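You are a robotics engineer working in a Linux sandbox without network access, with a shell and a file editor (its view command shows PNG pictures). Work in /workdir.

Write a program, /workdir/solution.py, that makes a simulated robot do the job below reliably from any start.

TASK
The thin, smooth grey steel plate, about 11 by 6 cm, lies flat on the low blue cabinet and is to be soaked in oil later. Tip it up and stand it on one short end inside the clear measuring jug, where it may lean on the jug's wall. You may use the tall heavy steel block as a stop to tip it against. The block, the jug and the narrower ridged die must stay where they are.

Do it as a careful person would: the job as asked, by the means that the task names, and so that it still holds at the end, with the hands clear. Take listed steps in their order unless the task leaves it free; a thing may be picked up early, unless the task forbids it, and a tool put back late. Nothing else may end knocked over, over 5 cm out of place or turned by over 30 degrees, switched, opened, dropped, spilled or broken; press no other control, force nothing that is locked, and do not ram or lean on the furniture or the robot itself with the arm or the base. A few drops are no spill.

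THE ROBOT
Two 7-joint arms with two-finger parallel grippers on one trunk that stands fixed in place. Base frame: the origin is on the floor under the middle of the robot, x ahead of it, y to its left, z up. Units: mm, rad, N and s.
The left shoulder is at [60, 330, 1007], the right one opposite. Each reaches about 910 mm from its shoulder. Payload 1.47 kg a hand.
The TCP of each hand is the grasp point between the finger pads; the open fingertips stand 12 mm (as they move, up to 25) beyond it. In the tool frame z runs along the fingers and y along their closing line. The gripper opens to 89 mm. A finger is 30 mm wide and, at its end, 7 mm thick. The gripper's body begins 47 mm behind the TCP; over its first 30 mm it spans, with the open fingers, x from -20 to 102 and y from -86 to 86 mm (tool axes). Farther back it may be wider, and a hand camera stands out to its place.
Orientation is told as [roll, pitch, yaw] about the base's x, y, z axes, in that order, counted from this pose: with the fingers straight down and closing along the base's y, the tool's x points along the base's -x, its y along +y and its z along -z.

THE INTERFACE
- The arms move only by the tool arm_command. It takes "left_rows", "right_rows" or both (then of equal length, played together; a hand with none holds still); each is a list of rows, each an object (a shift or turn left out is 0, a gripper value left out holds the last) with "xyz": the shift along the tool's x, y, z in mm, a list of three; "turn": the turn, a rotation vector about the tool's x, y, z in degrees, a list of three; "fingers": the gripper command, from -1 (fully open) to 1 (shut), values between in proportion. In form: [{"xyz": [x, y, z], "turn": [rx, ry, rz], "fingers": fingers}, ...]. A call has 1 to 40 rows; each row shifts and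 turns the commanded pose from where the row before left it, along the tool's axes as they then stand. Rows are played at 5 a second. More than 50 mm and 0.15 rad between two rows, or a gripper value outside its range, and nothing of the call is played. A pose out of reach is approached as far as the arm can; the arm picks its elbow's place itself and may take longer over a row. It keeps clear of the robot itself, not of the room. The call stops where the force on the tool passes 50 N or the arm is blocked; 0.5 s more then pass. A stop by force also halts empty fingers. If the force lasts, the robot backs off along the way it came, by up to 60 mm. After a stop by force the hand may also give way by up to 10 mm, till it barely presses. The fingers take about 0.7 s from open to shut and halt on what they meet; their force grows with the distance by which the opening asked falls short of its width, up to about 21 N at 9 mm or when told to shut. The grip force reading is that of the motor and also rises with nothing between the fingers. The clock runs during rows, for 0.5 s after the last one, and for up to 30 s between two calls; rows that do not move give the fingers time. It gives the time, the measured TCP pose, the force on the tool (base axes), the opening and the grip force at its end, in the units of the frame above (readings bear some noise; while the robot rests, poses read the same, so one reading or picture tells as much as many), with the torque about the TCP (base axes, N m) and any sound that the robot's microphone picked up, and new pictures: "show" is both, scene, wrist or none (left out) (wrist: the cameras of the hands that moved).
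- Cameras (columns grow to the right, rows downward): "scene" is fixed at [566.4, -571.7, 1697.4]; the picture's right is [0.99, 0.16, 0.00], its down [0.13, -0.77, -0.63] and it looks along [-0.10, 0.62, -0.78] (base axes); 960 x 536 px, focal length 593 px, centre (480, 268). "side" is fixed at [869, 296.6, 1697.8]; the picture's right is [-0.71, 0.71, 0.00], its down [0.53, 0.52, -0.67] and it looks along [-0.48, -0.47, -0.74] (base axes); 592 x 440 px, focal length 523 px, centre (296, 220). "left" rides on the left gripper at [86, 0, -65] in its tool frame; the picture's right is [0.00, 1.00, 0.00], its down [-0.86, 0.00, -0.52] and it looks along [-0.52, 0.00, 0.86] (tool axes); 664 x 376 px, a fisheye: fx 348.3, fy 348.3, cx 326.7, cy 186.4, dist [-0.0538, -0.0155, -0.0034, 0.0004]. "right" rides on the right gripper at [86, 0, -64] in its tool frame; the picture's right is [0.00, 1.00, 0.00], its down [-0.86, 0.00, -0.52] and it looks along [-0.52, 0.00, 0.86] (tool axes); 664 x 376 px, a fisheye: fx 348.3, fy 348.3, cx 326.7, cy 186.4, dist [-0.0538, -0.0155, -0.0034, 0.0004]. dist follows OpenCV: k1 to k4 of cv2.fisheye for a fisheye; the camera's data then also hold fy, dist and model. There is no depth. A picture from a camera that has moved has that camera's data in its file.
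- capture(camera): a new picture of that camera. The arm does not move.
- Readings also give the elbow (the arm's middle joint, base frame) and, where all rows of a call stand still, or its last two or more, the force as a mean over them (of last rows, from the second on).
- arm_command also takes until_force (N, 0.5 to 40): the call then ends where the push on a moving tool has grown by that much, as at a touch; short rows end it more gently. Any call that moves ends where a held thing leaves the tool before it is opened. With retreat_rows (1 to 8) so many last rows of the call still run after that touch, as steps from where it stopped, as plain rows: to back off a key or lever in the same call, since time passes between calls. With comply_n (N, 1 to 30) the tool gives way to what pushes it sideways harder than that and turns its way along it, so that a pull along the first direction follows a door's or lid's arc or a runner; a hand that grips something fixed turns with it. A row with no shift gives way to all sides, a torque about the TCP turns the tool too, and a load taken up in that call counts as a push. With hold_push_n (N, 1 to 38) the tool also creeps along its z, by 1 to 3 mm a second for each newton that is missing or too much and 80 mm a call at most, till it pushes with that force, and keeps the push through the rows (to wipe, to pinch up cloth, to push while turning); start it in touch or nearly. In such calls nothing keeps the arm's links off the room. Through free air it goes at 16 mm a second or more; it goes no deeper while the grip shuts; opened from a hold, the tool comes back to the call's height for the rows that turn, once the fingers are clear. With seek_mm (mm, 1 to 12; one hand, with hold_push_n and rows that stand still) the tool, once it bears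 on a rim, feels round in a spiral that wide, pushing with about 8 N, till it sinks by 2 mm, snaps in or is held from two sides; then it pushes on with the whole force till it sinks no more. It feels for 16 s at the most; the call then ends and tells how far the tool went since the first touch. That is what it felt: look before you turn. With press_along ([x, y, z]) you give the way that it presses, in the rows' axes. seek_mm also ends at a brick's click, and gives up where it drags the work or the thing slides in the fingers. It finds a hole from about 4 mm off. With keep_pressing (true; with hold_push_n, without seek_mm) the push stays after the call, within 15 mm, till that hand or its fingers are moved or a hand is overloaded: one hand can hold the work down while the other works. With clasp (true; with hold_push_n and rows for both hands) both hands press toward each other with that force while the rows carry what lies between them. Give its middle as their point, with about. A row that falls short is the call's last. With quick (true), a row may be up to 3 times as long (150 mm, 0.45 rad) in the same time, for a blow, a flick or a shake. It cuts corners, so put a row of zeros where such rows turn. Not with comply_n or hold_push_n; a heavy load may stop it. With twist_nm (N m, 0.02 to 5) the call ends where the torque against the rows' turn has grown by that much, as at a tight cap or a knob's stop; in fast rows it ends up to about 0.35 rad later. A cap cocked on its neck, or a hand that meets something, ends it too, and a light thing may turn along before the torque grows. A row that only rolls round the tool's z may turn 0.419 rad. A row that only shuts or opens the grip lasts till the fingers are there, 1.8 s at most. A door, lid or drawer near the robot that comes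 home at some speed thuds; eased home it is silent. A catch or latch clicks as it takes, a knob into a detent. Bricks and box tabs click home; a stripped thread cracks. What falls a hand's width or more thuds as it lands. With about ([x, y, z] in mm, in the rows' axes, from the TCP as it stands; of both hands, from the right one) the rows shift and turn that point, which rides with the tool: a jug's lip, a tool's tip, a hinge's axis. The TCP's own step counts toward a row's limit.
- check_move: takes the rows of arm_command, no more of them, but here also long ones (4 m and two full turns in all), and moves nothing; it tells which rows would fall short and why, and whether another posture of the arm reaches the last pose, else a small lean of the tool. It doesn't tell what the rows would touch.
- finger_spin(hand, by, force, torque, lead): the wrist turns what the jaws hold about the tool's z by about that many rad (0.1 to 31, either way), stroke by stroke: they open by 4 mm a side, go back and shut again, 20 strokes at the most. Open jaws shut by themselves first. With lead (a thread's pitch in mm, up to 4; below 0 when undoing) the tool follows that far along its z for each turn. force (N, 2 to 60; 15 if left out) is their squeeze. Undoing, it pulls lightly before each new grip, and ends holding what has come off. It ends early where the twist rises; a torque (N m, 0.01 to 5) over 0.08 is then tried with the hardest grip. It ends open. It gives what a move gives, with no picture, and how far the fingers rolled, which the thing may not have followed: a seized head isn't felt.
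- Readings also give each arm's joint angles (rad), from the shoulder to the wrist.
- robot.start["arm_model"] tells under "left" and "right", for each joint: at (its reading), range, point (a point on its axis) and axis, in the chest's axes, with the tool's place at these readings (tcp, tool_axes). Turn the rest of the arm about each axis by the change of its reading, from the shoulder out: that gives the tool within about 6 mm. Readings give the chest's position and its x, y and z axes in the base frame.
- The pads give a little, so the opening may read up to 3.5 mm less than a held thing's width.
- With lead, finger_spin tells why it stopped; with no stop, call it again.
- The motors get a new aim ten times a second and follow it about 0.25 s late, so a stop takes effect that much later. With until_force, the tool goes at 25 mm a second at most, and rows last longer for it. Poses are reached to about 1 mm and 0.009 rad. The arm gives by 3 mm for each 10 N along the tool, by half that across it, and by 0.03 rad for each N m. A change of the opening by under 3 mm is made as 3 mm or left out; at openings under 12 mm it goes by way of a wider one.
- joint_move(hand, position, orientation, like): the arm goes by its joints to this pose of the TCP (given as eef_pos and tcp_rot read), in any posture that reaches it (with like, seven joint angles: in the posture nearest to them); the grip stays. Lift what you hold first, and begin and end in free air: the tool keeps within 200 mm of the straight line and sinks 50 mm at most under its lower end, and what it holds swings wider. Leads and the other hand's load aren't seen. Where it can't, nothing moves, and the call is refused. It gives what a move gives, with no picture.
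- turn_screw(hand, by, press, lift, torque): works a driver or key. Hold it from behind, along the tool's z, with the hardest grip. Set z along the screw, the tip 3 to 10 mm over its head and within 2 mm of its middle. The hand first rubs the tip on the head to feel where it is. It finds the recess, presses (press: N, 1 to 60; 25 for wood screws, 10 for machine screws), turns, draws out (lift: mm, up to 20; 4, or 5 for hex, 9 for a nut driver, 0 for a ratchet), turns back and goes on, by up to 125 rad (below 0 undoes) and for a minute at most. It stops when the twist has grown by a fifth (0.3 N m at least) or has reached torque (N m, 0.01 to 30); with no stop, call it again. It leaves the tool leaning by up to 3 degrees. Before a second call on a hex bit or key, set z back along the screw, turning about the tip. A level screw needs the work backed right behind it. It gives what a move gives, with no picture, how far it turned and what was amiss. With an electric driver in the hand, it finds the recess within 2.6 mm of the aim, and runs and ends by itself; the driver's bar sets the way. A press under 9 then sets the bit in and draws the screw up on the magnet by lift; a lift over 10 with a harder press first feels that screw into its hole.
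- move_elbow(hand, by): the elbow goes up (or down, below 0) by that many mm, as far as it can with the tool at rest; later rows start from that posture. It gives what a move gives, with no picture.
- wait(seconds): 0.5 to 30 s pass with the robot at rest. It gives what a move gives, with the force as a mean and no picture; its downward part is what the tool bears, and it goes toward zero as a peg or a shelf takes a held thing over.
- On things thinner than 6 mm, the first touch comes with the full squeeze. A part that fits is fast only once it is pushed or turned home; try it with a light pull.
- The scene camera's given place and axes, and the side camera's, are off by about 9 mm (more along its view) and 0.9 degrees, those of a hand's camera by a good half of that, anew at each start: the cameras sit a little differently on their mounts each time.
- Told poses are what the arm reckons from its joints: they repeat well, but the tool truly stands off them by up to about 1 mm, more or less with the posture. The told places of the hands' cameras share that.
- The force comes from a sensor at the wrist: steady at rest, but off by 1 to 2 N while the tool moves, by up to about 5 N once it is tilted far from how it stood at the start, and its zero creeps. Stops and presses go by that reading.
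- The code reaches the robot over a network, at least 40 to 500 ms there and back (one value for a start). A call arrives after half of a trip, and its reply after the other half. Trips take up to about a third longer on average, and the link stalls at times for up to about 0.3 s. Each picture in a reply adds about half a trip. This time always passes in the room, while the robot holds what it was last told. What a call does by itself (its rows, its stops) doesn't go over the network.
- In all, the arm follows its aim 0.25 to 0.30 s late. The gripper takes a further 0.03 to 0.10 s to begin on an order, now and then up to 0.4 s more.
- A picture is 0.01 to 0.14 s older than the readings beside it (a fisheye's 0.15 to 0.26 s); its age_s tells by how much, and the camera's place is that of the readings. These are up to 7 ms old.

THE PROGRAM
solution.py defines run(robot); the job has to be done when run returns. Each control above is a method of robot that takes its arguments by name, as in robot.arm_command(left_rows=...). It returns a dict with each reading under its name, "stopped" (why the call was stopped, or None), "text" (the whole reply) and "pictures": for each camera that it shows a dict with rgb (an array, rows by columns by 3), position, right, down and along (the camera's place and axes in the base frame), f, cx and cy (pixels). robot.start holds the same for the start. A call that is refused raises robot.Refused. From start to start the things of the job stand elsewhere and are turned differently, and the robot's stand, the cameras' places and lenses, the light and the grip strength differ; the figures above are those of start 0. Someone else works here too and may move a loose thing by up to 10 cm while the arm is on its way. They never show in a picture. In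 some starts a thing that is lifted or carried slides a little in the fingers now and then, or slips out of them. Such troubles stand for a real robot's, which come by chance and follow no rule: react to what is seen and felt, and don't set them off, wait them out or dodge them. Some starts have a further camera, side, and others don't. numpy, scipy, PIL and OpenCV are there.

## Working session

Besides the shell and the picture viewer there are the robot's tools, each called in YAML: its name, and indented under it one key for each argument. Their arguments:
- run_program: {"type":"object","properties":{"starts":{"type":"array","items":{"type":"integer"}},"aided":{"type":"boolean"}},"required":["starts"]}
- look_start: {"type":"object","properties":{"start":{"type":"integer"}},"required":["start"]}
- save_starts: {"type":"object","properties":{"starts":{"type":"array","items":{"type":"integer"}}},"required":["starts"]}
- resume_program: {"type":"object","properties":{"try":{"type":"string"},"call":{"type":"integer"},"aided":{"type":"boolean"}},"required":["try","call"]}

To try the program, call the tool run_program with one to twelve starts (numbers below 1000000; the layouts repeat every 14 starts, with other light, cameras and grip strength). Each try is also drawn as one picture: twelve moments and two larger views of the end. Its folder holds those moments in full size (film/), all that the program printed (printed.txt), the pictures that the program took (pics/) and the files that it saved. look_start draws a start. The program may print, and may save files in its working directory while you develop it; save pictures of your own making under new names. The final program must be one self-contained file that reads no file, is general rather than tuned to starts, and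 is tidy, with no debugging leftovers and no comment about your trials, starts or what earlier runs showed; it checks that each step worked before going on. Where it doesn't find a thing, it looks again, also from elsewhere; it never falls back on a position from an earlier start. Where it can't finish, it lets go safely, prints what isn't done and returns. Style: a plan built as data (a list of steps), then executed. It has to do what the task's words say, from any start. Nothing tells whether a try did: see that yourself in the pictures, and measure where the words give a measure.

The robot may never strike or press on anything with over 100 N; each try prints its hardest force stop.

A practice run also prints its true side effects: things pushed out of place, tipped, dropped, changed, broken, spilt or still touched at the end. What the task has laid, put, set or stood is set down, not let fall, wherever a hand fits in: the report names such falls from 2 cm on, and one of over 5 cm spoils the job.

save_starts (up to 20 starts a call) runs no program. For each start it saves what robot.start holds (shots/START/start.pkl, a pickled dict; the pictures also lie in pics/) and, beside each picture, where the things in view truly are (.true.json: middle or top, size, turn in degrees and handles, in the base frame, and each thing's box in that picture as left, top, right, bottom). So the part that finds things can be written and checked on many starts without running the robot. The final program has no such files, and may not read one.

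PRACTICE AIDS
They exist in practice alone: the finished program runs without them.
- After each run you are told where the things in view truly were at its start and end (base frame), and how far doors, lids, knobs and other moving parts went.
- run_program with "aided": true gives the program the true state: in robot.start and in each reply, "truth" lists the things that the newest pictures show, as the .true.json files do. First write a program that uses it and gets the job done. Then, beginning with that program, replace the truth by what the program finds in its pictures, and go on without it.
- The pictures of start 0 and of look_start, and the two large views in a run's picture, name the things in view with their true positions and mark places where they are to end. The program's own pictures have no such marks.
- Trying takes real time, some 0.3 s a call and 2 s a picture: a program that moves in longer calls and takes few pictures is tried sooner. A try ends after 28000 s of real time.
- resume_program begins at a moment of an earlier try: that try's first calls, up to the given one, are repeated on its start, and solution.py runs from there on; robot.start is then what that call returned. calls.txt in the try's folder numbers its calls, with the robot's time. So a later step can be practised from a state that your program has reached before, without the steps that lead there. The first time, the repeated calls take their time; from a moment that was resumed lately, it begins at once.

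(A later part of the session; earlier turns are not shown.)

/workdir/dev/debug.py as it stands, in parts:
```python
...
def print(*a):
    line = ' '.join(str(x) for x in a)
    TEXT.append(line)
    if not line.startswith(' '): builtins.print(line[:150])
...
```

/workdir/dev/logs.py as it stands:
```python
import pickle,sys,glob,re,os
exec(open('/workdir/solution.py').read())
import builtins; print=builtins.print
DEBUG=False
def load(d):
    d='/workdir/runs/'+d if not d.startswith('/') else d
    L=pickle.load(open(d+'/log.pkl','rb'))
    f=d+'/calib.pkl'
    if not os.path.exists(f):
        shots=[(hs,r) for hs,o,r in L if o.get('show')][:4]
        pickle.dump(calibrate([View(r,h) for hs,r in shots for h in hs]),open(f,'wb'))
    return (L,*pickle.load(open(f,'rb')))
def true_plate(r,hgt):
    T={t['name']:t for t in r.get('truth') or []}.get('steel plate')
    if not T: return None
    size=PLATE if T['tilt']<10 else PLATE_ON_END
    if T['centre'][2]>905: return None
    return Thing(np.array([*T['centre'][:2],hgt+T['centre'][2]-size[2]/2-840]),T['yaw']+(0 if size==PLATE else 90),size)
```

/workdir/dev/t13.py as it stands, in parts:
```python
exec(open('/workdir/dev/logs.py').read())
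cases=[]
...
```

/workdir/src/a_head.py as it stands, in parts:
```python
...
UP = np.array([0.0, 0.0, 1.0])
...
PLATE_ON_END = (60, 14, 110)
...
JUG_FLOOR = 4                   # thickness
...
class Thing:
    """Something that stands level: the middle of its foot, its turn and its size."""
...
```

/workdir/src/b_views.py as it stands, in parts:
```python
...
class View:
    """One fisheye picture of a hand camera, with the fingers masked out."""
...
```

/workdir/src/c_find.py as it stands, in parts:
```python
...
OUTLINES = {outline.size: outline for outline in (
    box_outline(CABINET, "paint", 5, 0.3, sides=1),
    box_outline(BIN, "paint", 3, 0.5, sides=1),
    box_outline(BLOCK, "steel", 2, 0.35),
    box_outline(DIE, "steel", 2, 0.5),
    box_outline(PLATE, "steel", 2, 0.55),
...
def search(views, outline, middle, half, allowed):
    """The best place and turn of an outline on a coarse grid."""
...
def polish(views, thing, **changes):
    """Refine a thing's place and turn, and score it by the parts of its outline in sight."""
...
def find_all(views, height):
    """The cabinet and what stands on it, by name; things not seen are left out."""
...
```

run_program:
  starts: [32,35,36,37,38,39,40,41,42,43,44,45]
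  aided: true

```text
start 32: the program ran to its end; ended at 100 s after 45 calls; force stops 0; side effects: none; picture: runs/012_start32/film.png
truly, at the start (base frame, mm): steel plate middle [739.0, -94.0, 847.0], turned 176.0 degrees; oil jug middle [765.0, 171.0, 912.0], turned -152.0 degrees; steel block middle [570.0, 220.0, 900.0], turned 0.0 degrees
truly, at the end (base frame, mm): steel plate middle [776.0, 178.0, 899.0], turned -159.0 degrees; oil jug middle [765.0, 171.0, 912.0], turned -152.0 degrees; steel block middle [570.0, 220.0, 900.0], turned 0.0 degrees; rolling die middle [600.0, -146.0, 851.0], turned -3.0 degrees
truly, parts that move: roller cabinet dies drawer slides from 0 (shut) to 360 (open) mm: 0 at the start, 0 to 0 on the way, 0 at the end
The plate stands in the jug.

start 35: the program ran to its end; ended at 102 s after 50 calls; force stops 0; side effects: none; picture: runs/012_start35/film.png
truly, at the start (base frame, mm): steel plate middle [786.0, -143.0, 847.0], turned 46.0 degrees; oil jug middle [746.0, 51.0, 912.0], turned -150.0 degrees; steel block middle [520.0, 220.0, 900.0], turned 0.0 degrees
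truly, at the end (base frame, mm): steel plate middle [754.0, 60.0, 899.0], turned -15.0 degrees; oil jug middle [746.0, 51.0, 912.0], turned -150.0 degrees; steel block middle [520.0, 220.0, 900.0], turned 0.0 degrees; rolling die middle [550.0, -162.0, 851.0], turned -3.0 degrees
truly, parts that move: roller cabinet dies drawer slides from 0 (shut) to 360 (open) mm: 0 at the start, 0 to 0 on the way, 0 at the end; roller cabinet keys drawer slides from 0 (shut) to 360 (open) mm: 0 at the start, 0 to 0 on the way, 0 at the end
Planning anew: the plate is 5 mm from where it was taken to be.
Planning anew: the plate is 7 mm from where it was taken to be.
The plate stands in the jug.

start 36: the program ran to its end; ended at 100 s after 45 calls; force stops 0; side effects: none; picture: runs/012_start36/film.png
truly, at the start (base frame, mm): steel plate middle [763.0, -149.0, 847.0], turned 72.0 degrees; oil jug middle [679.0, 44.0, 912.0], turned -127.0 degrees; steel block middle [520.0, 220.0, 900.0], turned 0.0 degrees; rolling die middle [550.0, -135.0, 851.0], turned -3.0 degrees
truly, at the end (base frame, mm): steel plate middle [688.0, 55.0, 899.0], turned 74.0 degrees; oil jug middle [679.0, 44.0, 912.0], turned -127.0 degrees; steel block middle [520.0, 220.0, 900.0], turned 0.0 degrees; rolling die middle [550.0, -135.0, 851.0], turned -3.0 degrees
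truly, parts that move: roller cabinet dies drawer slides from 0 (shut) to 360 (open) mm: 0 at the start, 0 to 0 on the way, 0 at the end; roller cabinet keys drawer slides from 0 (shut) to 360 (open) mm: 0 at the start, 0 to 0 on the way, 0 at the end
The plate stands in the jug.

start 37: the program ran to its end; ended at 102 s after 48 calls; force stops 0; side effects: none; picture: runs/012_start37/film.png
truly, at the start (base frame, mm): steel plate middle [701.0, -152.0, 847.0], turned 180.0 degrees; oil jug middle [849.0, 246.0, 912.0], turned 101.0 degrees; steel block middle [520.0, 220.0, 900.0], turned 0.0 degrees
truly, at the end (base frame, mm): steel plate middle [850.0, 232.0, 899.0], turned 143.0 degrees; oil jug middle [849.0, 246.0, 912.0], turned 101.0 degrees; steel block middle [520.0, 220.0, 900.0], turned 0.0 degrees
truly, parts that move: roller cabinet dies drawer slides from 0 (shut) to 360 (open) mm: 0 at the start, 0 to 0 on the way, 0 at the end; roller cabinet keys drawer slides from 0 (shut) to 360 (open) mm: 0 at the start, 0 to 0 on the way, 0 at the end
Planning anew: the plate is 3 mm from where it was taken to be.
The plate stands in the jug.

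start 38: the program ran to its end; ended at 101 s after 48 calls; force stops 0; side effects: none; picture: runs/012_start38/film.png
truly, at the start (base frame, mm): steel plate middle [704.0, -100.0, 847.0], turned 81.0 degrees; oil jug middle [681.0, 156.0, 912.0], turned 8.0 degrees; steel block middle [520.0, 270.0, 900.0], turned 0.0 degrees
truly, at the end (base frame, mm): steel plate middle [667.0, 154.0, 899.0], turned -176.0 degrees; oil jug middle [681.0, 156.0, 912.0], turned 8.0 degrees; steel block middle [520.0, 270.0, 900.0], turned 0.0 degrees; rolling die middle [550.0, -127.0, 851.0], turned -3.0 degrees
truly, parts that move: roller cabinet dies drawer slides from 0 (shut) to 360 (open) mm: 0 at the start, 0 to 0 on the way, 0 at the end; roller cabinet keys drawer slides from 0 (shut) to 360 (open) mm: 0 at the start, 0 to 0 on the way, 0 at the end
Planning anew: the plate is 4 mm from where it was taken to be.
The plate stands in the jug.

start 39: the program ran to its end; ended at 133 s after 65 calls; force stops 0; side effects: none; picture: runs/012_start39/film.png
truly, at the start (base frame, mm): steel plate middle [680.0, -107.0, 847.0], turned -57.0 degrees; oil jug middle [815.0, 223.0, 912.0], turned 78.0 degrees; steel block middle [520.0, 170.0, 900.0], turned 0.0 degrees; rolling die middle [550.0, -172.0, 851.0], turned -3.0 degrees
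truly, at the end (base frame, mm): steel plate middle [810.0, 210.0, 899.0], turned -55.0 degrees; oil jug middle [815.0, 223.0, 912.0], turned 78.0 degrees; steel block middle [520.0, 170.0, 900.0], turned 0.0 degrees; rolling die middle [550.0, -172.0, 851.0], turned -3.0 degrees
Planning anew: the plate is 3 mm from where it was taken to be.
Planning anew: the plate is 5 mm from where it was taken to be.
The plate stands in the jug.

start 40: the program ran to its end; ended at 369 s after 160 calls; force stops 0; side effects: none; picture: runs/012_start40/film.png
truly, at the start (base frame, mm): steel plate middle [740.0, -140.0, 847.0], turned -64.0 degrees; oil jug middle [655.0, 244.0, 912.0], turned 96.0 degrees; steel block middle [520.0, 220.0, 900.0], turned 0.0 degrees; rolling die middle [490.0, -85.0, 851.0], turned -3.0 degrees
truly, at the end (base frame, mm): steel plate middle [654.0, 229.0, 899.0], turned -52.0 degrees; oil jug middle [655.0, 244.0, 912.0], turned 96.0 degrees; steel block middle [520.0, 220.0, 900.0], turned 0.0 degrees
truly, parts that move: roller cabinet dies drawer slides from 0 (shut) to 360 (open) mm: 0 at the start, 0 to 0 on the way, 0 at the end
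Planning anew: the plate is 5 mm from where it was taken to be.
Looking again: the plate is not in sight where it was left.
Looking again: not found: plate.
Looking again: not found: plate.
Looking again: not found: plate.
Looking again: not found: plate.
Looking again: not found: plate.
Looking again: not found: plate.
Looking again: not found: plate.
Not done: the plate does not stand in the jug.

start 41: the program ran to its end; ended at 371 s after 76 calls; force stops 0; side effects: none; picture: runs/012_start41/film.png
truly, at the start (base frame, mm): steel plate middle [759.0, -106.0, 847.0], turned 58.0 degrees; oil jug middle [738.0, 132.0, 912.0], turned 35.0 degrees; steel block middle [520.0, 220.0, 900.0], turned 0.0 degrees
truly, at the end (base frame, mm): steel plate middle [677.0, 49.0, 870.0], turned -93.0 degrees; oil jug middle [749.0, 144.0, 912.0], turned 31.0 degrees; steel block middle [520.0, 220.0, 900.0], turned 0.0 degrees; rolling die middle [550.0, -169.0, 851.0], turned -3.0 degrees
truly, parts that move: roller cabinet dies drawer slides from 0 (shut) to 360 (open) mm: 0 at the start, 0 to 0 on the way, 0 at the end; roller cabinet keys drawer slides from 0 (shut) to 360 (open) mm: 0 at the start, 0 to 0 on the way, 0 at the end
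Looking again: the plate slipped out of the fingers.
Looking again: no way was found to go on from here.
Looking again: no way was found to go on from here.
Looking again: no way was found to go on from here.
Looking again: no way was found to go on from here.
Looking again: no way was found to go on from here.
Looking again: no way was found to go on from here.
Looking again: no way was found to go on from here.
Not done: the plate does not stand in the jug.

start 42: the program ran to its end; ended at 124 s after 57 calls; force stops 0; side effects: none; picture: runs/012_start42/film.png
truly, at the start (base frame, mm): steel plate middle [738.0, -204.0, 847.0], turned -34.0 degrees; oil jug middle [524.0, 32.0, 912.0], turned 167.0 degrees; steel block middle [520.0, 170.0, 900.0], turned 0.0 degrees
truly, at the end (base frame, mm): steel plate middle [539.0, 29.0, 899.0], turned -60.0 degrees; oil jug middle [524.0, 32.0, 912.0], turned 167.0 degrees; steel block middle [520.0, 170.0, 900.0], turned 0.0 degrees; rolling die middle [584.0, -135.0, 851.0], turned -3.0 degrees
truly, parts that move: roller cabinet dies drawer slides from 0 (shut) to 360 (open) mm: 0 at the start, 0 to 0 on the way, 0 at the end; roller cabinet keys drawer slides from 0 (shut) to 360 (open) mm: 0 at the start, 0 to 0 on the way, 0 at the end
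The plate stands in the jug.

start 43: the program ran to its end; ended at 105 s after 46 calls; force stops 0; side effects: none; picture: runs/012_start43/film.png
truly, at the start (base frame, mm): steel plate middle [725.0, -157.0, 847.0], turned -64.0 degrees; oil jug middle [711.0, 256.0, 912.0], turned 168.0 degrees; steel block middle [520.0, 170.0, 900.0], turned 0.0 degrees; rolling die middle [509.0, -135.0, 851.0], turned -3.0 degrees
truly, at the end (base frame, mm): steel plate middle [725.0, 254.0, 899.0], turned -49.0 degrees; oil jug middle [711.0, 256.0, 912.0], turned 168.0 degrees; steel block middle [520.0, 170.0, 900.0], turned 0.0 degrees; rolling die middle [509.0, -135.0, 851.0], turned -3.0 degrees
The plate stands in the jug.

start 44: the program ran to its end; ended at 105 s after 45 calls; force stops 0; side effects: none; picture: runs/012_start44/film.png
truly, at the start (base frame, mm): steel plate middle [751.0, -94.0, 847.0], turned -112.0 degrees; oil jug middle [820.0, 300.0, 912.0], turned -7.0 degrees; steel block middle [520.0, 220.0, 900.0], turned 0.0 degrees
truly, at the end (base frame, mm): steel plate middle [803.0, 302.0, 899.0], turned -101.0 degrees; oil jug middle [820.0, 300.0, 912.0], turned -7.0 degrees; steel block middle [520.0, 220.0, 900.0], turned 0.0 degrees
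truly, parts that move: roller cabinet dies drawer slides from 0 (shut) to 360 (open) mm: 0 at the start, 0 to 0 on the way, 0 at the end
The plate stands in the jug.

start 45: the program ran to its end; ended at 115 s after 57 calls; force stops 0; side effects: none; picture: runs/012_start45/film.png
truly, at the start (base frame, mm): steel plate middle [785.0, -155.0, 847.0], turned -20.0 degrees; oil jug middle [563.0, 43.0, 912.0], turned 169.0 degrees; steel block middle [520.0, 220.0, 900.0], turned 0.0 degrees; rolling die middle [550.0, -173.0, 851.0], turned -3.0 degrees
truly, at the end (base frame, mm): steel plate middle [575.0, 39.0, 899.0], turned 9.0 degrees; oil jug middle [563.0, 43.0, 912.0], turned 169.0 degrees; steel block middle [520.0, 220.0, 900.0], turned 0.0 degrees; rolling die middle [550.0, -173.0, 851.0], turned -3.0 degrees
truly, parts that move: roller cabinet dies drawer slides from 0 (shut) to 360 (open) mm: 0 at the start, 0 to 0 on the way, 0 at the end; roller cabinet keys drawer slides from 0 (shut) to 360 (open) mm: 0 at the start, 0 to 0 on the way, 0 at the end
The plate stands in the jug.
```

```bash
cd /workdir && grep -h TILT runs/012*/debug.txt | tr '\n' ' '; echo; grep -n -B32 -A22 "slipped" runs/012_start41/debug.txt | cut -c1-220; cat dev/slides.py
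```

```text
  TILT -2.8 0   TILT 0.9 0   TILT 0.0 0   TILT 0.8 1   TILT 2.0 1   TILT 3.2 1   TILT 2.9 0   TILT 0.8 0   TILT 1.9 0   TILT 0.8 0   TILT 1.5 0 
22-  8.398e+02]
23-    find (624, 580, 14) [723.8  73.9 839.8] 179.8 0.53
24-    find (120, 120, 145) [725.5 122.4 839.8] 35.0 0.77
25-    find (80, 60, 120) [518.4 219.9 839.8] -0.0 0.54
26-    find (100, 40, 22) [ 548.1 -171.8  839.8] 177.1 0.9
27-    find (136, 266, 75) [953.8 -43.1 839.8] -0.0 0.72
28-    find (110, 60, 14) [ 757.8 -109.1  839.8] 58.2 0.92
29-    find (60, 14, 110) [1026.4 -215.4  839.8] 179.1 0.48
30- step rest left [[660, 400, 1170, -10, 20, 0]]
31-   > 27.4 l 0 [659.8, 400.5, 1169.8] F [0.2, 0.1, 0.2] op 88.7 q [-0.0, 0.2, -0.1, 1.3, 0.2, 1.3, -0.4]   
32- step rest right [[660, -400, 1170, 10, 20, 0]]
33-   > 29.2 r 0 [660.0, -400.6, 1170.3] F [-0.1, 0.0, 0.2] op 88.7 q [-0.0, 0.2, -0.2, 1.3, 0.2, 1.3, -0.4]   
34-  check every row is in reach
35- step rest left [[660, 400, 1170, -10, 20, 0]]
36- step move right [[714, -180, 931, 58, 50, 0]]
37-   > 32.5 r 10 [714.8, -180.1, 929.9] F [-0.2, -0.4, 0.5] op 88.7 q [-0.1, 0.5, 0.3, 1.8, 1.1, 0.6, -1.8]   
38- step look right []
39-   > 33.8 r 2 [714.7, -180.3, 930.1] F [-0.2, -0.4, 0.3] op 88.7 q [-0.1, 0.5, 0.3, 1.8, 1.1, 0.6, -1.8]  ([759.0, -106.0, 847.0], 58.0, 0) 
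40-    again (110, 60, 14) [0.8 0.3 0. ] 0.2 0.95
41- step move right [[730, -154, 905, 58, 50, 0]]
42-   > 35.7 r 3 [730.0, -152.6, 905.0] F [0.2, -0.3, 0.2] op 88.7 q [-0.1, 0.6, 0.3, 1.7, 1.1, 0.6, -1.8]   
43- step creep right [[754, -114, 867, 58, 50, 0]]
44-   > 39.0 r 6 [755.0, -114.2, 867.8] F [-0.1, -0.2, 0.4] op 88.7 q [-0.0, 0.7, 0.3, 1.5, 1.1, 0.5, -1.7]   
45- step look right []
46-   > 40.2 r 2 [754.7, -114.3, 867.6] F [-0.1, -0.3, 0.2] op 88.7 q [-0.0, 0.7, 0.3, 1.5, 1.1, 0.5, -1.7]  ([759.0, -106.0, 847.0], 58.0, 0) 
47-    again (110, 60, 14) [ 0.1 -0.9  0. ] -0.2 0.95
48- step grip right []
49-   > 42.6 r 1 [754.6, -114.1, 867.6] F [-0.5, 0.0, 0.4] op 60.0 q [-0.0, 0.7, 0.3, 1.5, 1.1, 0.5, -1.7]   
50- step lift right [[754, -114, 905, 58, 50, 0]]
51-   > 44.7 r 6 [754.2, -115.1, 903.3] F [-0.1, 0.0, -7.0] op 60.0 q [-0.0, 0.7, 0.3, 1.6, 1.0, 0.6, -1.7]   
52- step move right [[530, -41, 939, 47, 40, 180]]
53-   > 50.3 r 34 [601.9, -68.3, 949.6] F [-0.2, -0.1, 0.3] op 0.0 q [0.4, 0.2, 0.1, 2.1, 1.1, 0.3, 0.8] stopped in row 23 (right hand): the held thing left the tool; the comm  
54:Looking again: the plate slipped out of the fingers.
55- step rest left [[660, 400, 1170, -10, 20, 0]]
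56- step rest right [[660, -400, 1170, 10, 20, 0]]
57-   > 54.3 r 16 [660.0, -400.4, 1169.7] F [-0.5, -0.1, 0.2] op 0.0 q [0.0, 0.2, -0.2, 1.3, 0.2, 1.3, -0.4]   
58-   > 57.8 l 13 [599.5, 270.5, 1220.2] F [0.5, 0.2, -1.1] op 88.7 q [-0.2, 0.2, -0.1, 1.3, 0.9, 1.7, -1.6]   
59-   > 57.8 r 13 [599.3, -190.4, 1199.2] F [0.0, 0.1, 0.1] op 88.7 q [0.0, 0.1, -0.1, 1.5, 0.9, 1.5, -1.5]   
60-   > 59.0 l 2 [599.5, 270.6, 1220.1] F [0.5, 0.2, -1.1] op 88.7 q [-0.2, 0.2, -0.1, 1.3, 0.9, 1.7, -1.6]  ([677.0, 49.0, 870.0], -93.0, 90) 
61-   > 59.0 r 2 [599.3, -190.4, 1199.2] F [0.2, 0.0, 0.2] op 88.7 q [0.0, 0.1, -0.1, 1.5, 0.9, 1.5, -1.5]  ([677.0, 49.0, 870.0], -93.0, 90) 
62-   > 62.6 l 12 [700.7, 199.4, 1189.9] F [-0.1, -0.2, 0.5] op 88.7 q [0.2, 0.2, 0.0, 1.4, -0.0, 1.0, 0.0]   
63-   > 62.6 r 12 [679.9, -129.6, 1170.2] F [-0.4, 0.0, 0.5] op 88.7 q [0.3, 0.2, 0.0, 1.5, -0.1, 0.9, 0.2]   
64-   > 63.9 l 2 [700.6, 199.5, 1190.0] F [0.0, -0.2, 0.6] op 88.7 q [0.2, 0.2, 0.0, 1.4, -0.0, 1.0, 0.0]  ([677.0, 49.0, 870.0], -93.0, 90) 
65-   > 63.9 r 2 [679.8, -129.8, 1170.4] F [-0.2, 0.0, 0.2] op 88.7 q [0.3, 0.2, 0.0, 1.5, -0.1, 0.9, 0.2]  ([677.0, 49.0, 870.0], -93.0, 90) 
66-   > 66.5 l 7 [539.3, 149.3, 1219.3] F [-0.3, 0.0, 0.4] op 88.7 q [0.3, -0.1, 0.1, 1.5, 0.0, 1.4, 0.0]   
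67-   > 66.5 r 7 [540.0, -130.4, 1170.2] F [-0.1, -0.1, 0.3] op 88.7 q [0.3, -0.1, 0.1, 1.6, -0.0, 1.3, 0.0]   
68-   > 67.8 l 2 [539.5, 149.4, 1219.2] F [-0.3, 0.0, 0.3] op 88.7 q [0.3, -0.1, 0.1, 1.5, 0.0, 1.4, 0.0]  ([677.0, 49.0, 870.0], -93.0, 90) 
69-   > 67.8 r 2 [540.1, -130.3, 1170.3] F [-0.1, -0.2, 0.2] op 88.7 q [0.3, -0.1, 0.1, 1.6, -0.0, 1.3, 0.0]  ([677.0, 49.0, 870.0], -93.0, 90) 
70-    find (624, 580, 14) [723.7  73.4 839.8] 180.0 0.59
71-    find (120, 120, 145) [735.7 135.4 839.8] 31.1 0.78
72-    find (80, 60, 120) [518.3 219.8 839.8] 0.0 0.42
73-    find (100, 40, 22) [ 548.  -171.8  839.8] 177.1 0.89
74-    find (136, 266, 75) [953.7 -42.6 839.8] -0.0 0.72
75-    find (110, 14, 60) [676.2  46.8 839.8] 86.8 0.85
76-    find (60, 14, 110) [1026.3 -214.7  839.8] -0.8 0.48
import sys,glob,pickle,numpy as np
from scipy.spatial.transform import Rotation
for d in sorted(sum([glob.glob('/workdir/runs/'+p+'*') for p in sys.argv[1:]],[])):
    L=pickle.load(open(d+'/log.pkl','rb')); out=[]; prev=None
    for hs,o,r in L:
        h=hs[0]; t={x['name']:x for x in r.get('truth') or []}.get('steel plate')
        if r[h+'_grip_force']<8: prev=None; continue
        if not t: continue
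        A=Rotation.from_euler('xyz',r[h+'_tcp_rot']).as_matrix()@np.diag([-1,1,-1]); p=(np.array(t['centre'])-r[h+'_eef_pos'])@A
        if prev is not None and np.linalg.norm(p-prev)>2.5: out.append('t%.0f op%.0f d%s tilt%d'%(r['time'],r[h+'_opening'],(p-prev).round().astype(int).tolist(),t['tilt']))
        prev=p
    if out: print(d[14:],'grip',max(max(r['left_grip_force'],r['right_grip_force']) for _,_,r in L),out)
```

View /workdir/runs/012_start41/film.png

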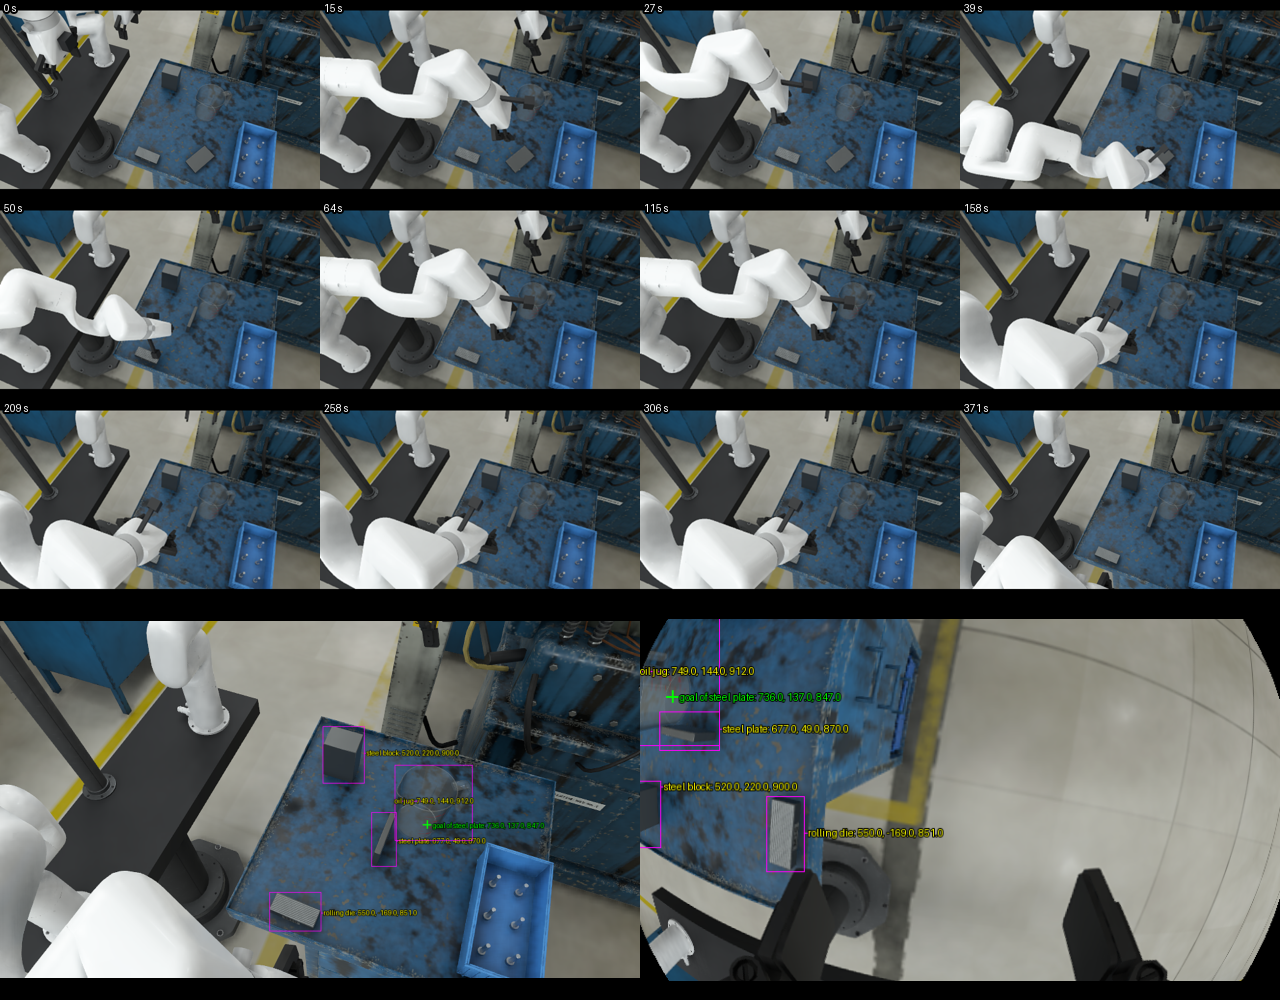

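```bash
cd /workdir && grep -n -B14 -A30 "not in sight" runs/012_start40/debug.txt | cut -c1-200; cat dev/sheet.py; cat dev/t7.py
```

```text
130-   > 115.3 l 7 [650.7, 229.1, 1054.7] F [-0.3, -0.4, -6.7] op 14.1 q [0.2, 0.2, -0.1, 1.6, 0.0, 1.1, -0.0]   
131- step move left [[651, 229, 987, -10, 15, 0]]
132-   > 117.3 l 6 [650.3, 229.8, 987.5] F [0.0, -0.1, -7.1] op 14.1 q [0.2, 0.2, -0.1, 1.8, 0.0, 0.9, -0.0]   
133- step set_down left [[651, 229, 954, -10, 15, 0]]
134-   > 120.2 l 11 [650.7, 229.9, 954.0] F [-0.6, -0.2, -4.8] op 14.1 q [0.2, 0.3, -0.0, 1.8, 0.0, 0.8, -0.0] stopped in row 11 (left hand): the force on the tool changed by as muc  
135-   > 121.4 l 2 [651.4, 229.8, 954.0] F [0.1, -0.3, -4.4] op 14.1 q [0.2, 0.3, -0.0, 1.8, 0.0, 0.8, -0.0] stopped in row 2 (left hand): the force on the tool changed by as much  
136- step let_go left []
137-   > 122.5 l 2 [650.9, 229.6, 954.0] F [-0.5, -0.2, -5.1] op 14.1 q [0.2, 0.3, -0.0, 1.8, 0.0, 0.8, -0.0]  ([654.0, 229.0, 899.0], 93.0, 90) 
138-   > 123.8 l 1 [651.2, 229.6, 954.6] F [-0.4, -0.3, -0.2] op 21.6 q [0.2, 0.3, -0.1, 1.8, 0.0, 0.8, -0.0]   
139- step move left [[651, 229, 1123, -10, 15, 0]]
140-   > 125.9 l 7 [649.4, 229.5, 1121.5] F [-0.1, -0.6, 0.0] op 21.6 q [0.2, 0.2, -0.0, 1.4, 0.0, 1.2, 0.0]   
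141- step follow left []
142-   > 127.0 l 2 [649.4, 229.5, 1121.2] F [-0.2, -0.5, 0.0] op 21.6 q [0.2, 0.2, -0.0, 1.4, 0.0, 1.2, 0.0]  ([654.0, 229.0, 899.0], -52.0, 90) 
143-    again (60, 14, 110) [-1.3 -0.5  0. ] -0.7 0.43
144:Looking again: the plate is not in sight where it was left.
145- step rest left [[660, 400, 1170, -10, 20, 0]]
146-   > 129.3 l 7 [660.8, 400.3, 1169.7] F [-0.1, -0.8, 0.1] op 21.6 q [-0.0, 0.2, -0.2, 1.3, 0.2, 1.3, -0.4]   
147- step rest right [[660, -400, 1170, 10, 20, 0]]
148-   > 132.7 l 13 [599.5, 270.6, 1220.2] F [0.0, 0.0, 0.6] op 88.4 q [-0.2, 0.2, -0.1, 1.3, 0.9, 1.7, -1.6]   
149-   > 132.7 r 13 [600.3, -190.4, 1200.6] F [0.2, 0.0, -0.4] op 88.9 q [-0.1, 0.1, -0.0, 1.5, 0.9, 1.5, -1.5]   
150-   > 133.9 l 2 [599.5, 270.5, 1220.2] F [-0.1, 0.0, 0.5] op 88.4 q [-0.2, 0.2, -0.1, 1.3, 0.9, 1.7, -1.6]  ([654.0, 229.0, 899.0], -52.0, 90) 
151-   > 133.9 r 2 [600.2, -190.3, 1200.4] F [0.2, -0.4, -0.5] op 88.9 q [-0.1, 0.1, -0.0, 1.5, 0.9, 1.5, -1.5]  ([654.0, 229.0, 899.0], -52.0, 90) 
152-   > 137.2 l 12 [700.7, 199.5, 1190.1] F [-0.1, -0.2, -0.1] op 88.4 q [0.2, 0.2, 0.0, 1.4, -0.0, 1.0, 0.0]   
153-   > 137.2 r 12 [679.2, -130.3, 1169.6] F [0.1, 0.0, -0.9] op 88.9 q [0.2, 0.2, 0.1, 1.5, -0.1, 0.9, 0.2]   
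154-   > 138.4 l 2 [700.5, 199.6, 1190.2] F [-0.2, -0.1, 0.0] op 88.4 q [0.2, 0.2, 0.0, 1.4, -0.0, 1.0, 0.0]  ([654.0, 229.0, 899.0], -52.0, 90) 
155-   > 138.4 r 2 [679.1, -130.4, 1169.7] F [-0.2, 0.3, -0.9] op 88.9 q [0.2, 0.2, 0.1, 1.5, -0.1, 0.9, 0.2]  ([654.0, 229.0, 899.0], -52.0, 90) 
156-   > 140.7 l 7 [540.0, 150.3, 1218.9] F [0.1, -0.3, 0.2] op 88.4 q [0.3, -0.1, 0.1, 1.5, 0.0, 1.4, 0.0]   
157-   > 140.7 r 7 [540.2, -129.4, 1170.7] F [-0.1, 0.2, -0.4] op 88.9 q [0.2, -0.1, 0.2, 1.6, -0.0, 1.3, 0.0]   
158-   > 141.8 l 2 [540.2, 150.5, 1218.9] F [0.0, -0.4, 0.2] op 88.4 q [0.3, -0.1, 0.1, 1.5, 0.0, 1.4, 0.0]  ([654.0, 229.0, 899.0], -52.0, 90) 
159-   > 141.8 r 2 [540.3, -129.5, 1170.7] F [-0.1, 0.0, -0.5] op 88.9 q [0.2, -0.1, 0.2, 1.6, -0.0, 1.3, 0.0]  ([654.0, 229.0, 899.0], -52.0, 90) 
160-    find (624, 580, 14) [723.4  75.2 840.6] 180.1 0.59
161-    find (120, 120, 145) [654.5 228.7 840.6] 96.1 0.85
162-    find (100, 40, 22) [488.6 -84.6 840.6] 177.2 0.91
163-    find (136, 266, 75) [950.8 -39.6 840.6] -0.2 0.76
164-    find (60, 14, 110) [1020.5 -205.2  840.6] 178.5 0.49
165-    find (60, 14, 110) [653.  228.3 844.6] 169.4 0.56
166-   > 147.6 l 12 [550.1, 270.1, 1160.1] F [0.2, -0.5, -0.1] op 88.4 q [0.2, -0.0, -0.5, 1.7, 0.9, 1.6, -1.7]   
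167-   > 147.6 r 12 [550.8, -190.1, 1140.5] F [0.4, 0.2, -0.5] op 88.9 q [0.3, -0.1, -0.3, 1.9, 0.9, 1.3, -1.7]   
168-   > 148.7 l 2 [550.1, 270.0, 1160.2] F [-0.1, -0.4, -0.1] op 88.4 q [0.2, -0.0, -0.5, 1.7, 0.9, 1.6, -1.7]  ([654.0, 229.0, 899.0], -52.0, 90) 
169-   > 148.7 r 2 [550.7, -190.0, 1140.6] F [0.2, -0.1, -0.4] op 88.9 q [0.3, -0.1, -0.3, 1.9, 0.9, 1.3, -1.7]  ([654.0, 229.0, 899.0], -52.0, 90) 
170-   > 152.1 l 12 [649.8, 199.8, 1130.1] F [-0.1, -0.4, -0.1] op 88.4 q [0.2, 0.0, -0.0, 1.8, -0.0, 0.8, 0.1]   
171-   > 152.1 r 12 [630.2, -129.6, 1109.7] F [-0.1, 0.3, -0.8] op 88.9 q [0.2, 0.0, 0.1, 1.8, -0.2, 0.7, 0.3]   
172-   > 153.2 l 2 [649.7, 200.0, 1130.2] F [0.0, -0.4, -0.1] op 88.4 q [0.2, 0.0, -0.0, 1.8, -0.0, 0.8, 0.1]  ([654.0, 229.0, 899.0], -52.0, 90) 
173-   > 153.2 r 2 [630.1, -129.8, 1109.9] F [0.1, -0.1, -0.9] op 88.9 q [0.2, 0.0, 0.1, 1.8, -0.2, 0.7, 0.3]  ([654.0, 229.0, 899.0], -52.0, 90) 
174-   > 155.5 l 7 [489.7, 150.1, 1160.4] F [0.0, -0.3, 0.4] op 88.4 q [0.3, -0.3, 0.1, 1.9, 0.0, 1.2, 0.0]   
"""sheet.py run:t0:t1 ... -> dev/v.png with the wrist pictures between those times"""
import pickle,cv2,numpy as np,sys,glob
ims=[]
for a in sys.argv[1:]:
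    d,t0,t1=a.split(':'); L=pickle.load(open('/workdir/runs/%s/log.pkl'%d,'rb'))
    for hs,o,r in L:
        if o.get('show') and float(t0)<=r['time']<=float(t1):
            for h in hs:
                if h in r['pictures']:
                    im=r['pictures'][h]['rgb'][...,::-1].copy(); cv2.putText(im,'%s %s %.1f'%(d,h,r['time']),(5,20),0,0.6,(0,255,255),2); ims.append(im)
ims=ims[:8]
if len(ims)%2: ims.append(ims[0]*0)
cv2.imwrite('/workdir/dev/v.png',np.vstack([np.hstack(ims[i:i+2]) for i in range(0,len(ims),2)]))
import pickle,time,json,sys
exec(open("/workdir/solution.py").read())
import builtins; print=builtins.print
np.set_printoptions(suppress=True,linewidth=200)
def layouts():
    import glob
    out={}
    for d in sorted(glob.glob('/workdir/runs/00[45]_start*')):
        L=dict(pickle.load(open(d+'/log.pkl','rb'))); T={o['name']:o for r in L.values() for o in r['truth']}
        f=lambda n,s,off=0:Thing(np.array([*T[n]['centre'][:2],840.])-off*toward(T[n]['yaw']),T[n]['yaw'],s)
        th=dict(plate=f('steel plate',PLATE),jug=f('oil jug',JUG,14),block=f('steel block',BLOCK),die=f('rolling die',DIE),bin=f('parts bin',BIN))
        out[int(d.split('start')[1])%14]=(Thing(th['block'].foot+[205,-145,0],0,CABINET),th)
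    return out
import os
if not os.path.exists('/workdir/dev/lay.pkl'): pickle.dump({k:(vars(c),{n:vars(t) for n,t in th.items()}) for k,(c,th) in layouts().items()},open('/workdir/dev/lay.pkl','wb'))
LAY={k:(Thing(**c),{n:Thing(**t) for n,t in th.items()}) for k,(c,th) in pickle.load(open('/workdir/dev/lay.pkl','rb')).items()}
SH={'left':np.array([60,330,1007.]),'right':np.array([60,-330,1007.])}
def simulate(sc,verbose=True):
    poses={h:REST[h] for h in HANDS}; out=[]
    for k in range(6):
        t=time.time()
        steps=next(plans(sc,poses),None)
        if not steps: out.append('FAIL(%.1fs)'%(time.time()-t)); break
        P=[s.path[-1] for s in steps if s.action in('creep','set_down','lower','rake')]
        name='insert' if sc.things['plate'].size==PLATE_ON_END else 'rake' if any(s.action=='rake' for s in steps) else 'tip' if abs(P[-1][5])>90 else 'fetch'
        if any(s.action=='lower' for s in steps): name+='LOWER'
        out.append('%s-%s(%.1fs) '%(name,steps[-1].hand[0],time.time()-t)+(' '.join(str(p.round().astype(int).tolist()) for p in (P[0],P[-1])) if verbose else str(int(P[0][4]))))
        if name.startswith('insert'): break
        if name=='rake':
            d=(P[-1]-P[0])[:3]; d*= 1-7/np.linalg.norm(d); sc=sc.with_plate(replace(sc.things['plate'],foot=sc.things['plate'].foot+d))
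        else: sc=sc.with_plate(Load.gripped(sc.things['plate'],P[0]).rested(P[-1],840))
    return out
if __name__=='__main__':
    for k in sorted(LAY): print(k,*simulate(Scene(SH,*LAY[k])),sep=' | ')
```

```bash
cd /workdir && python3 dev/sheet.py 012_start40:126:142
```

```text
(no output)
```

View /workdir/dev/v.png

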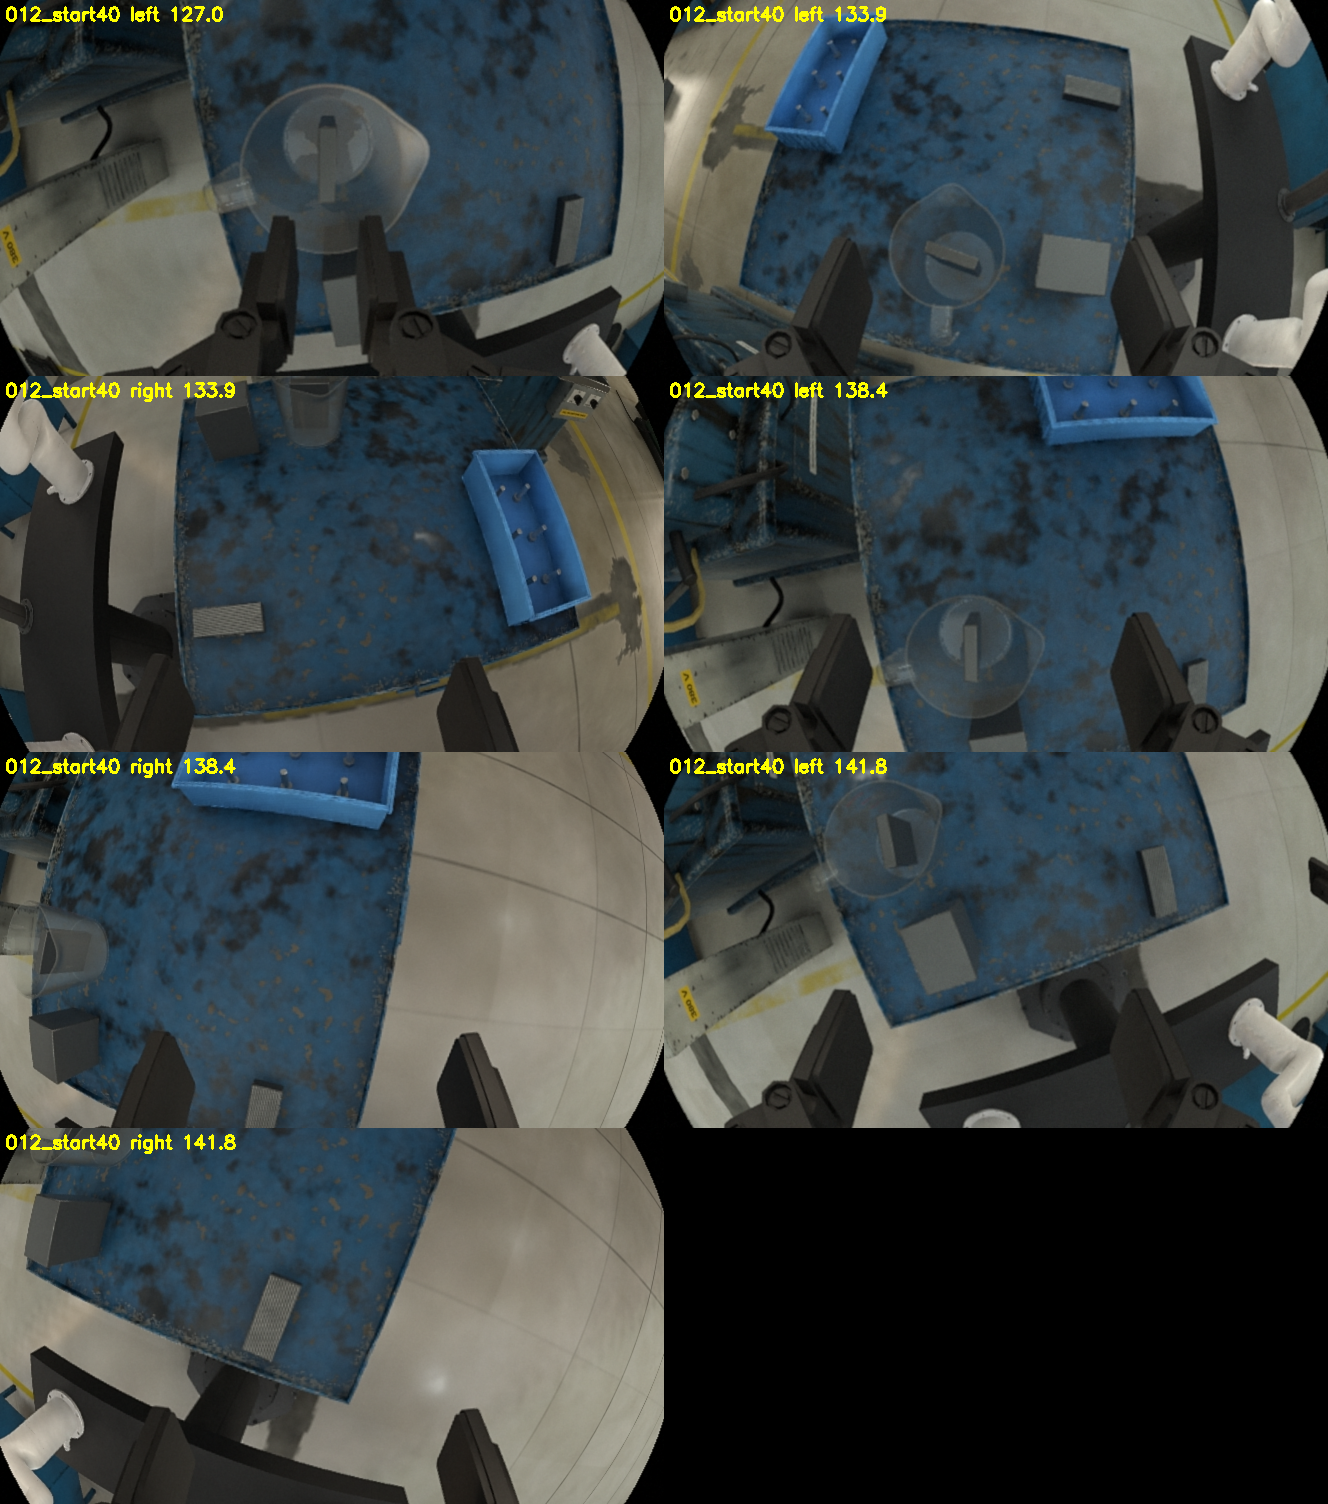

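```bash
cd /workdir && cat > dev/t15.py <<'E'
exec(open('/workdir/dev/logs.py').read())
from multiprocessing import Pool
def job(d):
    if len(pickle.load(open(d+'/log.pkl','rb')))<20: return None
    L,M,hgt=load(d)
    shots=[(hs,r) for hs,o,r in L if o.get('show')]
    first=[View(r,h,M[h]) for hs,r in shots[:4] for h in hs]
    cab,things=find_all(first,hgt)
    out=d[14:]+' '+' '.join('%s %.2f'%(n[:3],t.score) for n,t in things.items())
    if 'jug' not in things: return out
    around=things['jug'].foot+UP*JUG_FLOOR
    def best(views,**ch):
        o=replace(OUTLINES[PLATE_ON_END],**ch)
        top,yaw=search(views,o,around+UP*110,24,lambda p:np.ones(p.shape[:-1],bool))
        return polish(views,Thing(top-UP*110,yaw,PLATE_ON_END),**ch).score
    fin=[View(r,hs[0],M[hs[0]]) for hs,r in shots if len(hs)==1 and (t:={t['name']:t for t in r.get('truth') or []}.get('steel plate')) and t['centre'][2]==899 and r[hs[0]+'_eef_pos'][2]>1050]
    modes=[{},dict(kind='edge'),dict(kind='edge',channel='grey'),dict(channel='grey')]
    out+=' | neg '+' '.join('%.2f'%max(best([v],**m) for v in first[2:]) for m in modes)+' all %.2f'%best(first)
    if fin: out+=' | pos '+' '.join('%.2f'%best(fin[:1],**m) for m in modes)
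    return out
for o in Pool(8).map(job,sorted(sum([glob.glob('/workdir/runs/'+p+'*') for p in sys.argv[1:]],[]))):
    if o: print(o)
E
nproc; OMP_NUM_THREADS=1 python3 dev/t15.py 009 010 011 012
```

```text
2
009_start1 jug 0.76 blo 0.58 die 0.89 bin 0.77 pla 0.92 | neg 0.35 0.25 0.26 0.40 all 0.11 | pos 0.40 0.25 0.27 0.38
009_start12 jug 0.73 blo 0.56 die 0.88 bin 0.76 pla 0.94 | neg 0.36 0.32 0.23 0.34 all 0.10 | pos 0.85 0.90 0.82 0.75
009_start2 jug 0.72 blo 0.58 die 0.90 bin 0.78 pla 0.91 | neg 0.35 0.32 0.21 0.28 all 0.19 | pos 0.76 0.78 0.72 0.70
009_start3 jug 0.87 blo 0.59 die 0.89 bin 0.74 pla 0.91 | neg 0.45 0.34 0.32 0.35 all 0.12 | pos 0.78 0.87 0.84 0.36
009_start4 jug 0.89 blo 0.59 die 0.92 bin 0.76 pla 0.93 | neg 0.30 0.23 0.31 0.37 all 0.11 | pos 0.70 0.83 0.41 0.42
009_start5 jug 0.73 blo 0.75 die 0.87 bin 0.71 pla 0.90 | neg 0.46 0.28 0.31 0.44 all 0.13 | pos 0.73 0.83 0.86 0.66
009_start6 jug 0.91 blo 0.62 die 0.92 bin 0.74 pla 0.92 | neg 0.33 0.26 0.27 0.29 all 0.11 | pos 0.82 0.82 0.85 0.67
009_start9 jug 0.75 blo 0.56 die 0.87 bin 0.78 pla 0.92 | neg 0.32 0.24 0.24 0.28 all 0.16 | pos 0.63 0.65 0.69 0.37
010_start10 jug 0.88 blo 0.65 die 0.90 bin 0.73 pla 0.91 | neg 0.29 0.21 0.22 0.27 all 0.11 | pos 0.83 0.90 0.83 0.75
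010_start11 jug 0.86 blo 0.79 die 0.89 bin 0.73 pla 0.92 | neg 0.21 0.23 0.26 0.38 all 0.13 | pos 0.82 0.87 0.76 0.79
010_start13 jug 0.83 blo 0.53 die 0.91 bin 0.78 pla 0.93 | neg 0.33 0.18 0.39 0.29 all 0.14 | pos 0.76 0.85 0.72 0.57
010_start24 jug 0.89 blo 0.74 die 0.94 bin 0.76 pla 0.93 | neg 0.23 0.19 0.19 0.25 all 0.10 | pos 0.67 0.68 0.15 0.29
010_start25 jug 0.79 blo 0.67 die 0.89 bin 0.77 pla 0.92 | neg 0.29 0.28 0.23 0.26 all 0.14 | pos 0.70 0.76 0.60 0.46
010_start26 jug 0.72 blo 0.54 die 0.90 bin 0.77 pla 0.94 | neg 0.34 0.32 0.30 0.33 all 0.10 | pos 0.81 0.86 0.63 0.59
010_start27 jug 0.90 blo 0.53 die 0.88 bin 0.74 pla 0.92 | neg 0.27 0.24 0.28 0.25 all 0.12 | pos 0.79 0.86 0.77 0.65
010_start28 jug 0.81 blo 0.76 die 0.87 bin 0.77 pla 0.93 | neg 0.34 0.24 0.22 0.31 all 0.12 | pos 0.69 0.78 0.41 0.50
010_start29 jug 0.74 blo 0.70 die 0.89 bin 0.74 pla 0.92 | neg 0.32 0.22 0.15 0.34 all 0.12 | pos 0.64 0.76 0.64 0.56
010_start30 jug 0.76 blo 0.60 die 0.87 bin 0.75 pla 0.92 | neg 0.33 0.26 0.16 0.26 all 0.15 | pos 0.82 0.91 0.86 0.78
010_start7 jug 0.87 blo 0.55 die 0.90 bin 0.76 pla 0.93 | neg 0.26 0.20 0.31 0.39 all 0.11 | pos 0.80 0.88 0.76 0.50
010_start8 jug 0.87 blo 0.55 die 0.89 bin 0.78 pla 0.92 | neg 0.27 0.27 0.28 0.37 all 0.10 | pos 0.73 0.85 0.79 0.42
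011_start24 jug 0.89 blo 0.71 die 0.95 bin 0.75 pla 0.94 | neg 0.24 0.19 0.17 0.25 all 0.10 | pos 0.65 0.63 0.37 0.34
011_start25 jug 0.80 blo 0.67 die 0.89 bin 0.77 pla 0.92 | neg 0.23 0.24 0.23 0.28 all 0.13 | pos 0.61 0.61 0.24 0.44
011_start31 jug 0.90 blo 0.57 die 0.90 bin 0.78 pla 0.92 | neg 0.43 0.36 0.28 0.33 all 0.14 | pos 0.79 0.89 0.78 0.62
011_start33 jug 0.76 blo 0.63 die 0.89 bin 0.75 pla 0.93 | neg 0.43 0.30 0.26 0.44 all 0.14 | pos 0.83 0.89 0.91 0.84
011_start34 jug 0.91 blo 0.54 die 0.92 bin 0.75 pla 0.92 | neg 0.33 0.32 0.32 0.27 all 0.09 | pos 0.74 0.76 0.74 0.60
011_start5 jug 0.71 blo 0.75 die 0.86 bin 0.70 pla 0.90 | neg 0.46 0.23 0.30 0.46 all 0.13 | pos 0.78 0.88 0.92 0.72
011_start7 jug 0.87 blo 0.55 die 0.90 bin 0.76 pla 0.93 | neg 0.25 0.20 0.30 0.38 all 0.12 | pos 0.83 0.93 0.79 0.67
012_start32 jug 0.84 blo 0.65 die 0.90 bin 0.76 pla 0.93 | neg 0.24 0.15 0.30 0.27 all 0.12 | pos 0.69 0.84 0.78 0.58
012_start35 jug 0.61 blo 0.53 die 0.84 bin 0.79 pla 0.92 | neg 0.26 0.29 0.25 0.29 all 0.14 | pos 0.76 0.81 0.66 0.54
012_start36 jug 0.84 blo 0.52 die 0.89 bin 0.79 pla 0.92 | neg 0.26 0.15 0.27 0.31 all 0.11 | pos 0.67 0.78 0.61 0.30
012_start37 jug 0.77 blo 0.56 die 0.83 bin 0.74 pla 0.89 | neg 0.33 0.31 0.24 0.29 all 0.17 | pos 0.65 0.68 0.01 0.31
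012_start38 jug 0.90 blo 0.71 die 0.90 bin 0.73 pla 0.89 | neg 0.32 0.32 0.28 0.31 all 0.11 | pos 0.84 0.90 0.85 0.74
012_start39 jug 0.79 blo 0.65 die 0.83 bin 0.75 pla 0.90 | neg 0.23 0.16 0.14 0.29 all 0.13 | pos 0.69 0.82 0.77 0.54
012_start40 jug 0.81 blo 0.50 die 0.92 bin 0.73 pla 0.94 | neg 0.36 0.24 0.19 0.27 all 0.12 | pos 0.27 0.18 0.21 0.30
012_start41 jug 0.78 blo 0.54 die 0.90 bin 0.72 pla 0.92 | neg 0.35 0.26 0.34 0.29 all 0.09
012_start42 jug 0.87 blo 0.73 die 0.86 bin 0.75 pla 0.92 | neg 0.34 0.25 0.26 0.39 all 0.11 | pos 0.71 0.86 0.72 0.39
012_start43 jug 0.83 blo 0.68 die 0.90 bin 0.76 pla 0.94 | neg 0.30 0.24 0.23 0.44 all 0.16 | pos 0.70 0.71 0.78 0.58
012_start44 jug 0.79 blo 0.51 die 0.93 bin 0.79 pla 0.94 | neg 0.30 0.23 0.19 0.28 all 0.16 | pos 0.69 0.67 0.20 0.56
012_start45 jug 0.87 blo 0.58 die 0.88 bin 0.75 pla 0.92 | neg 0.46 0.26 0.28 0.36 all 0.17 | pos 0.84 0.89 0.76 0.68
```

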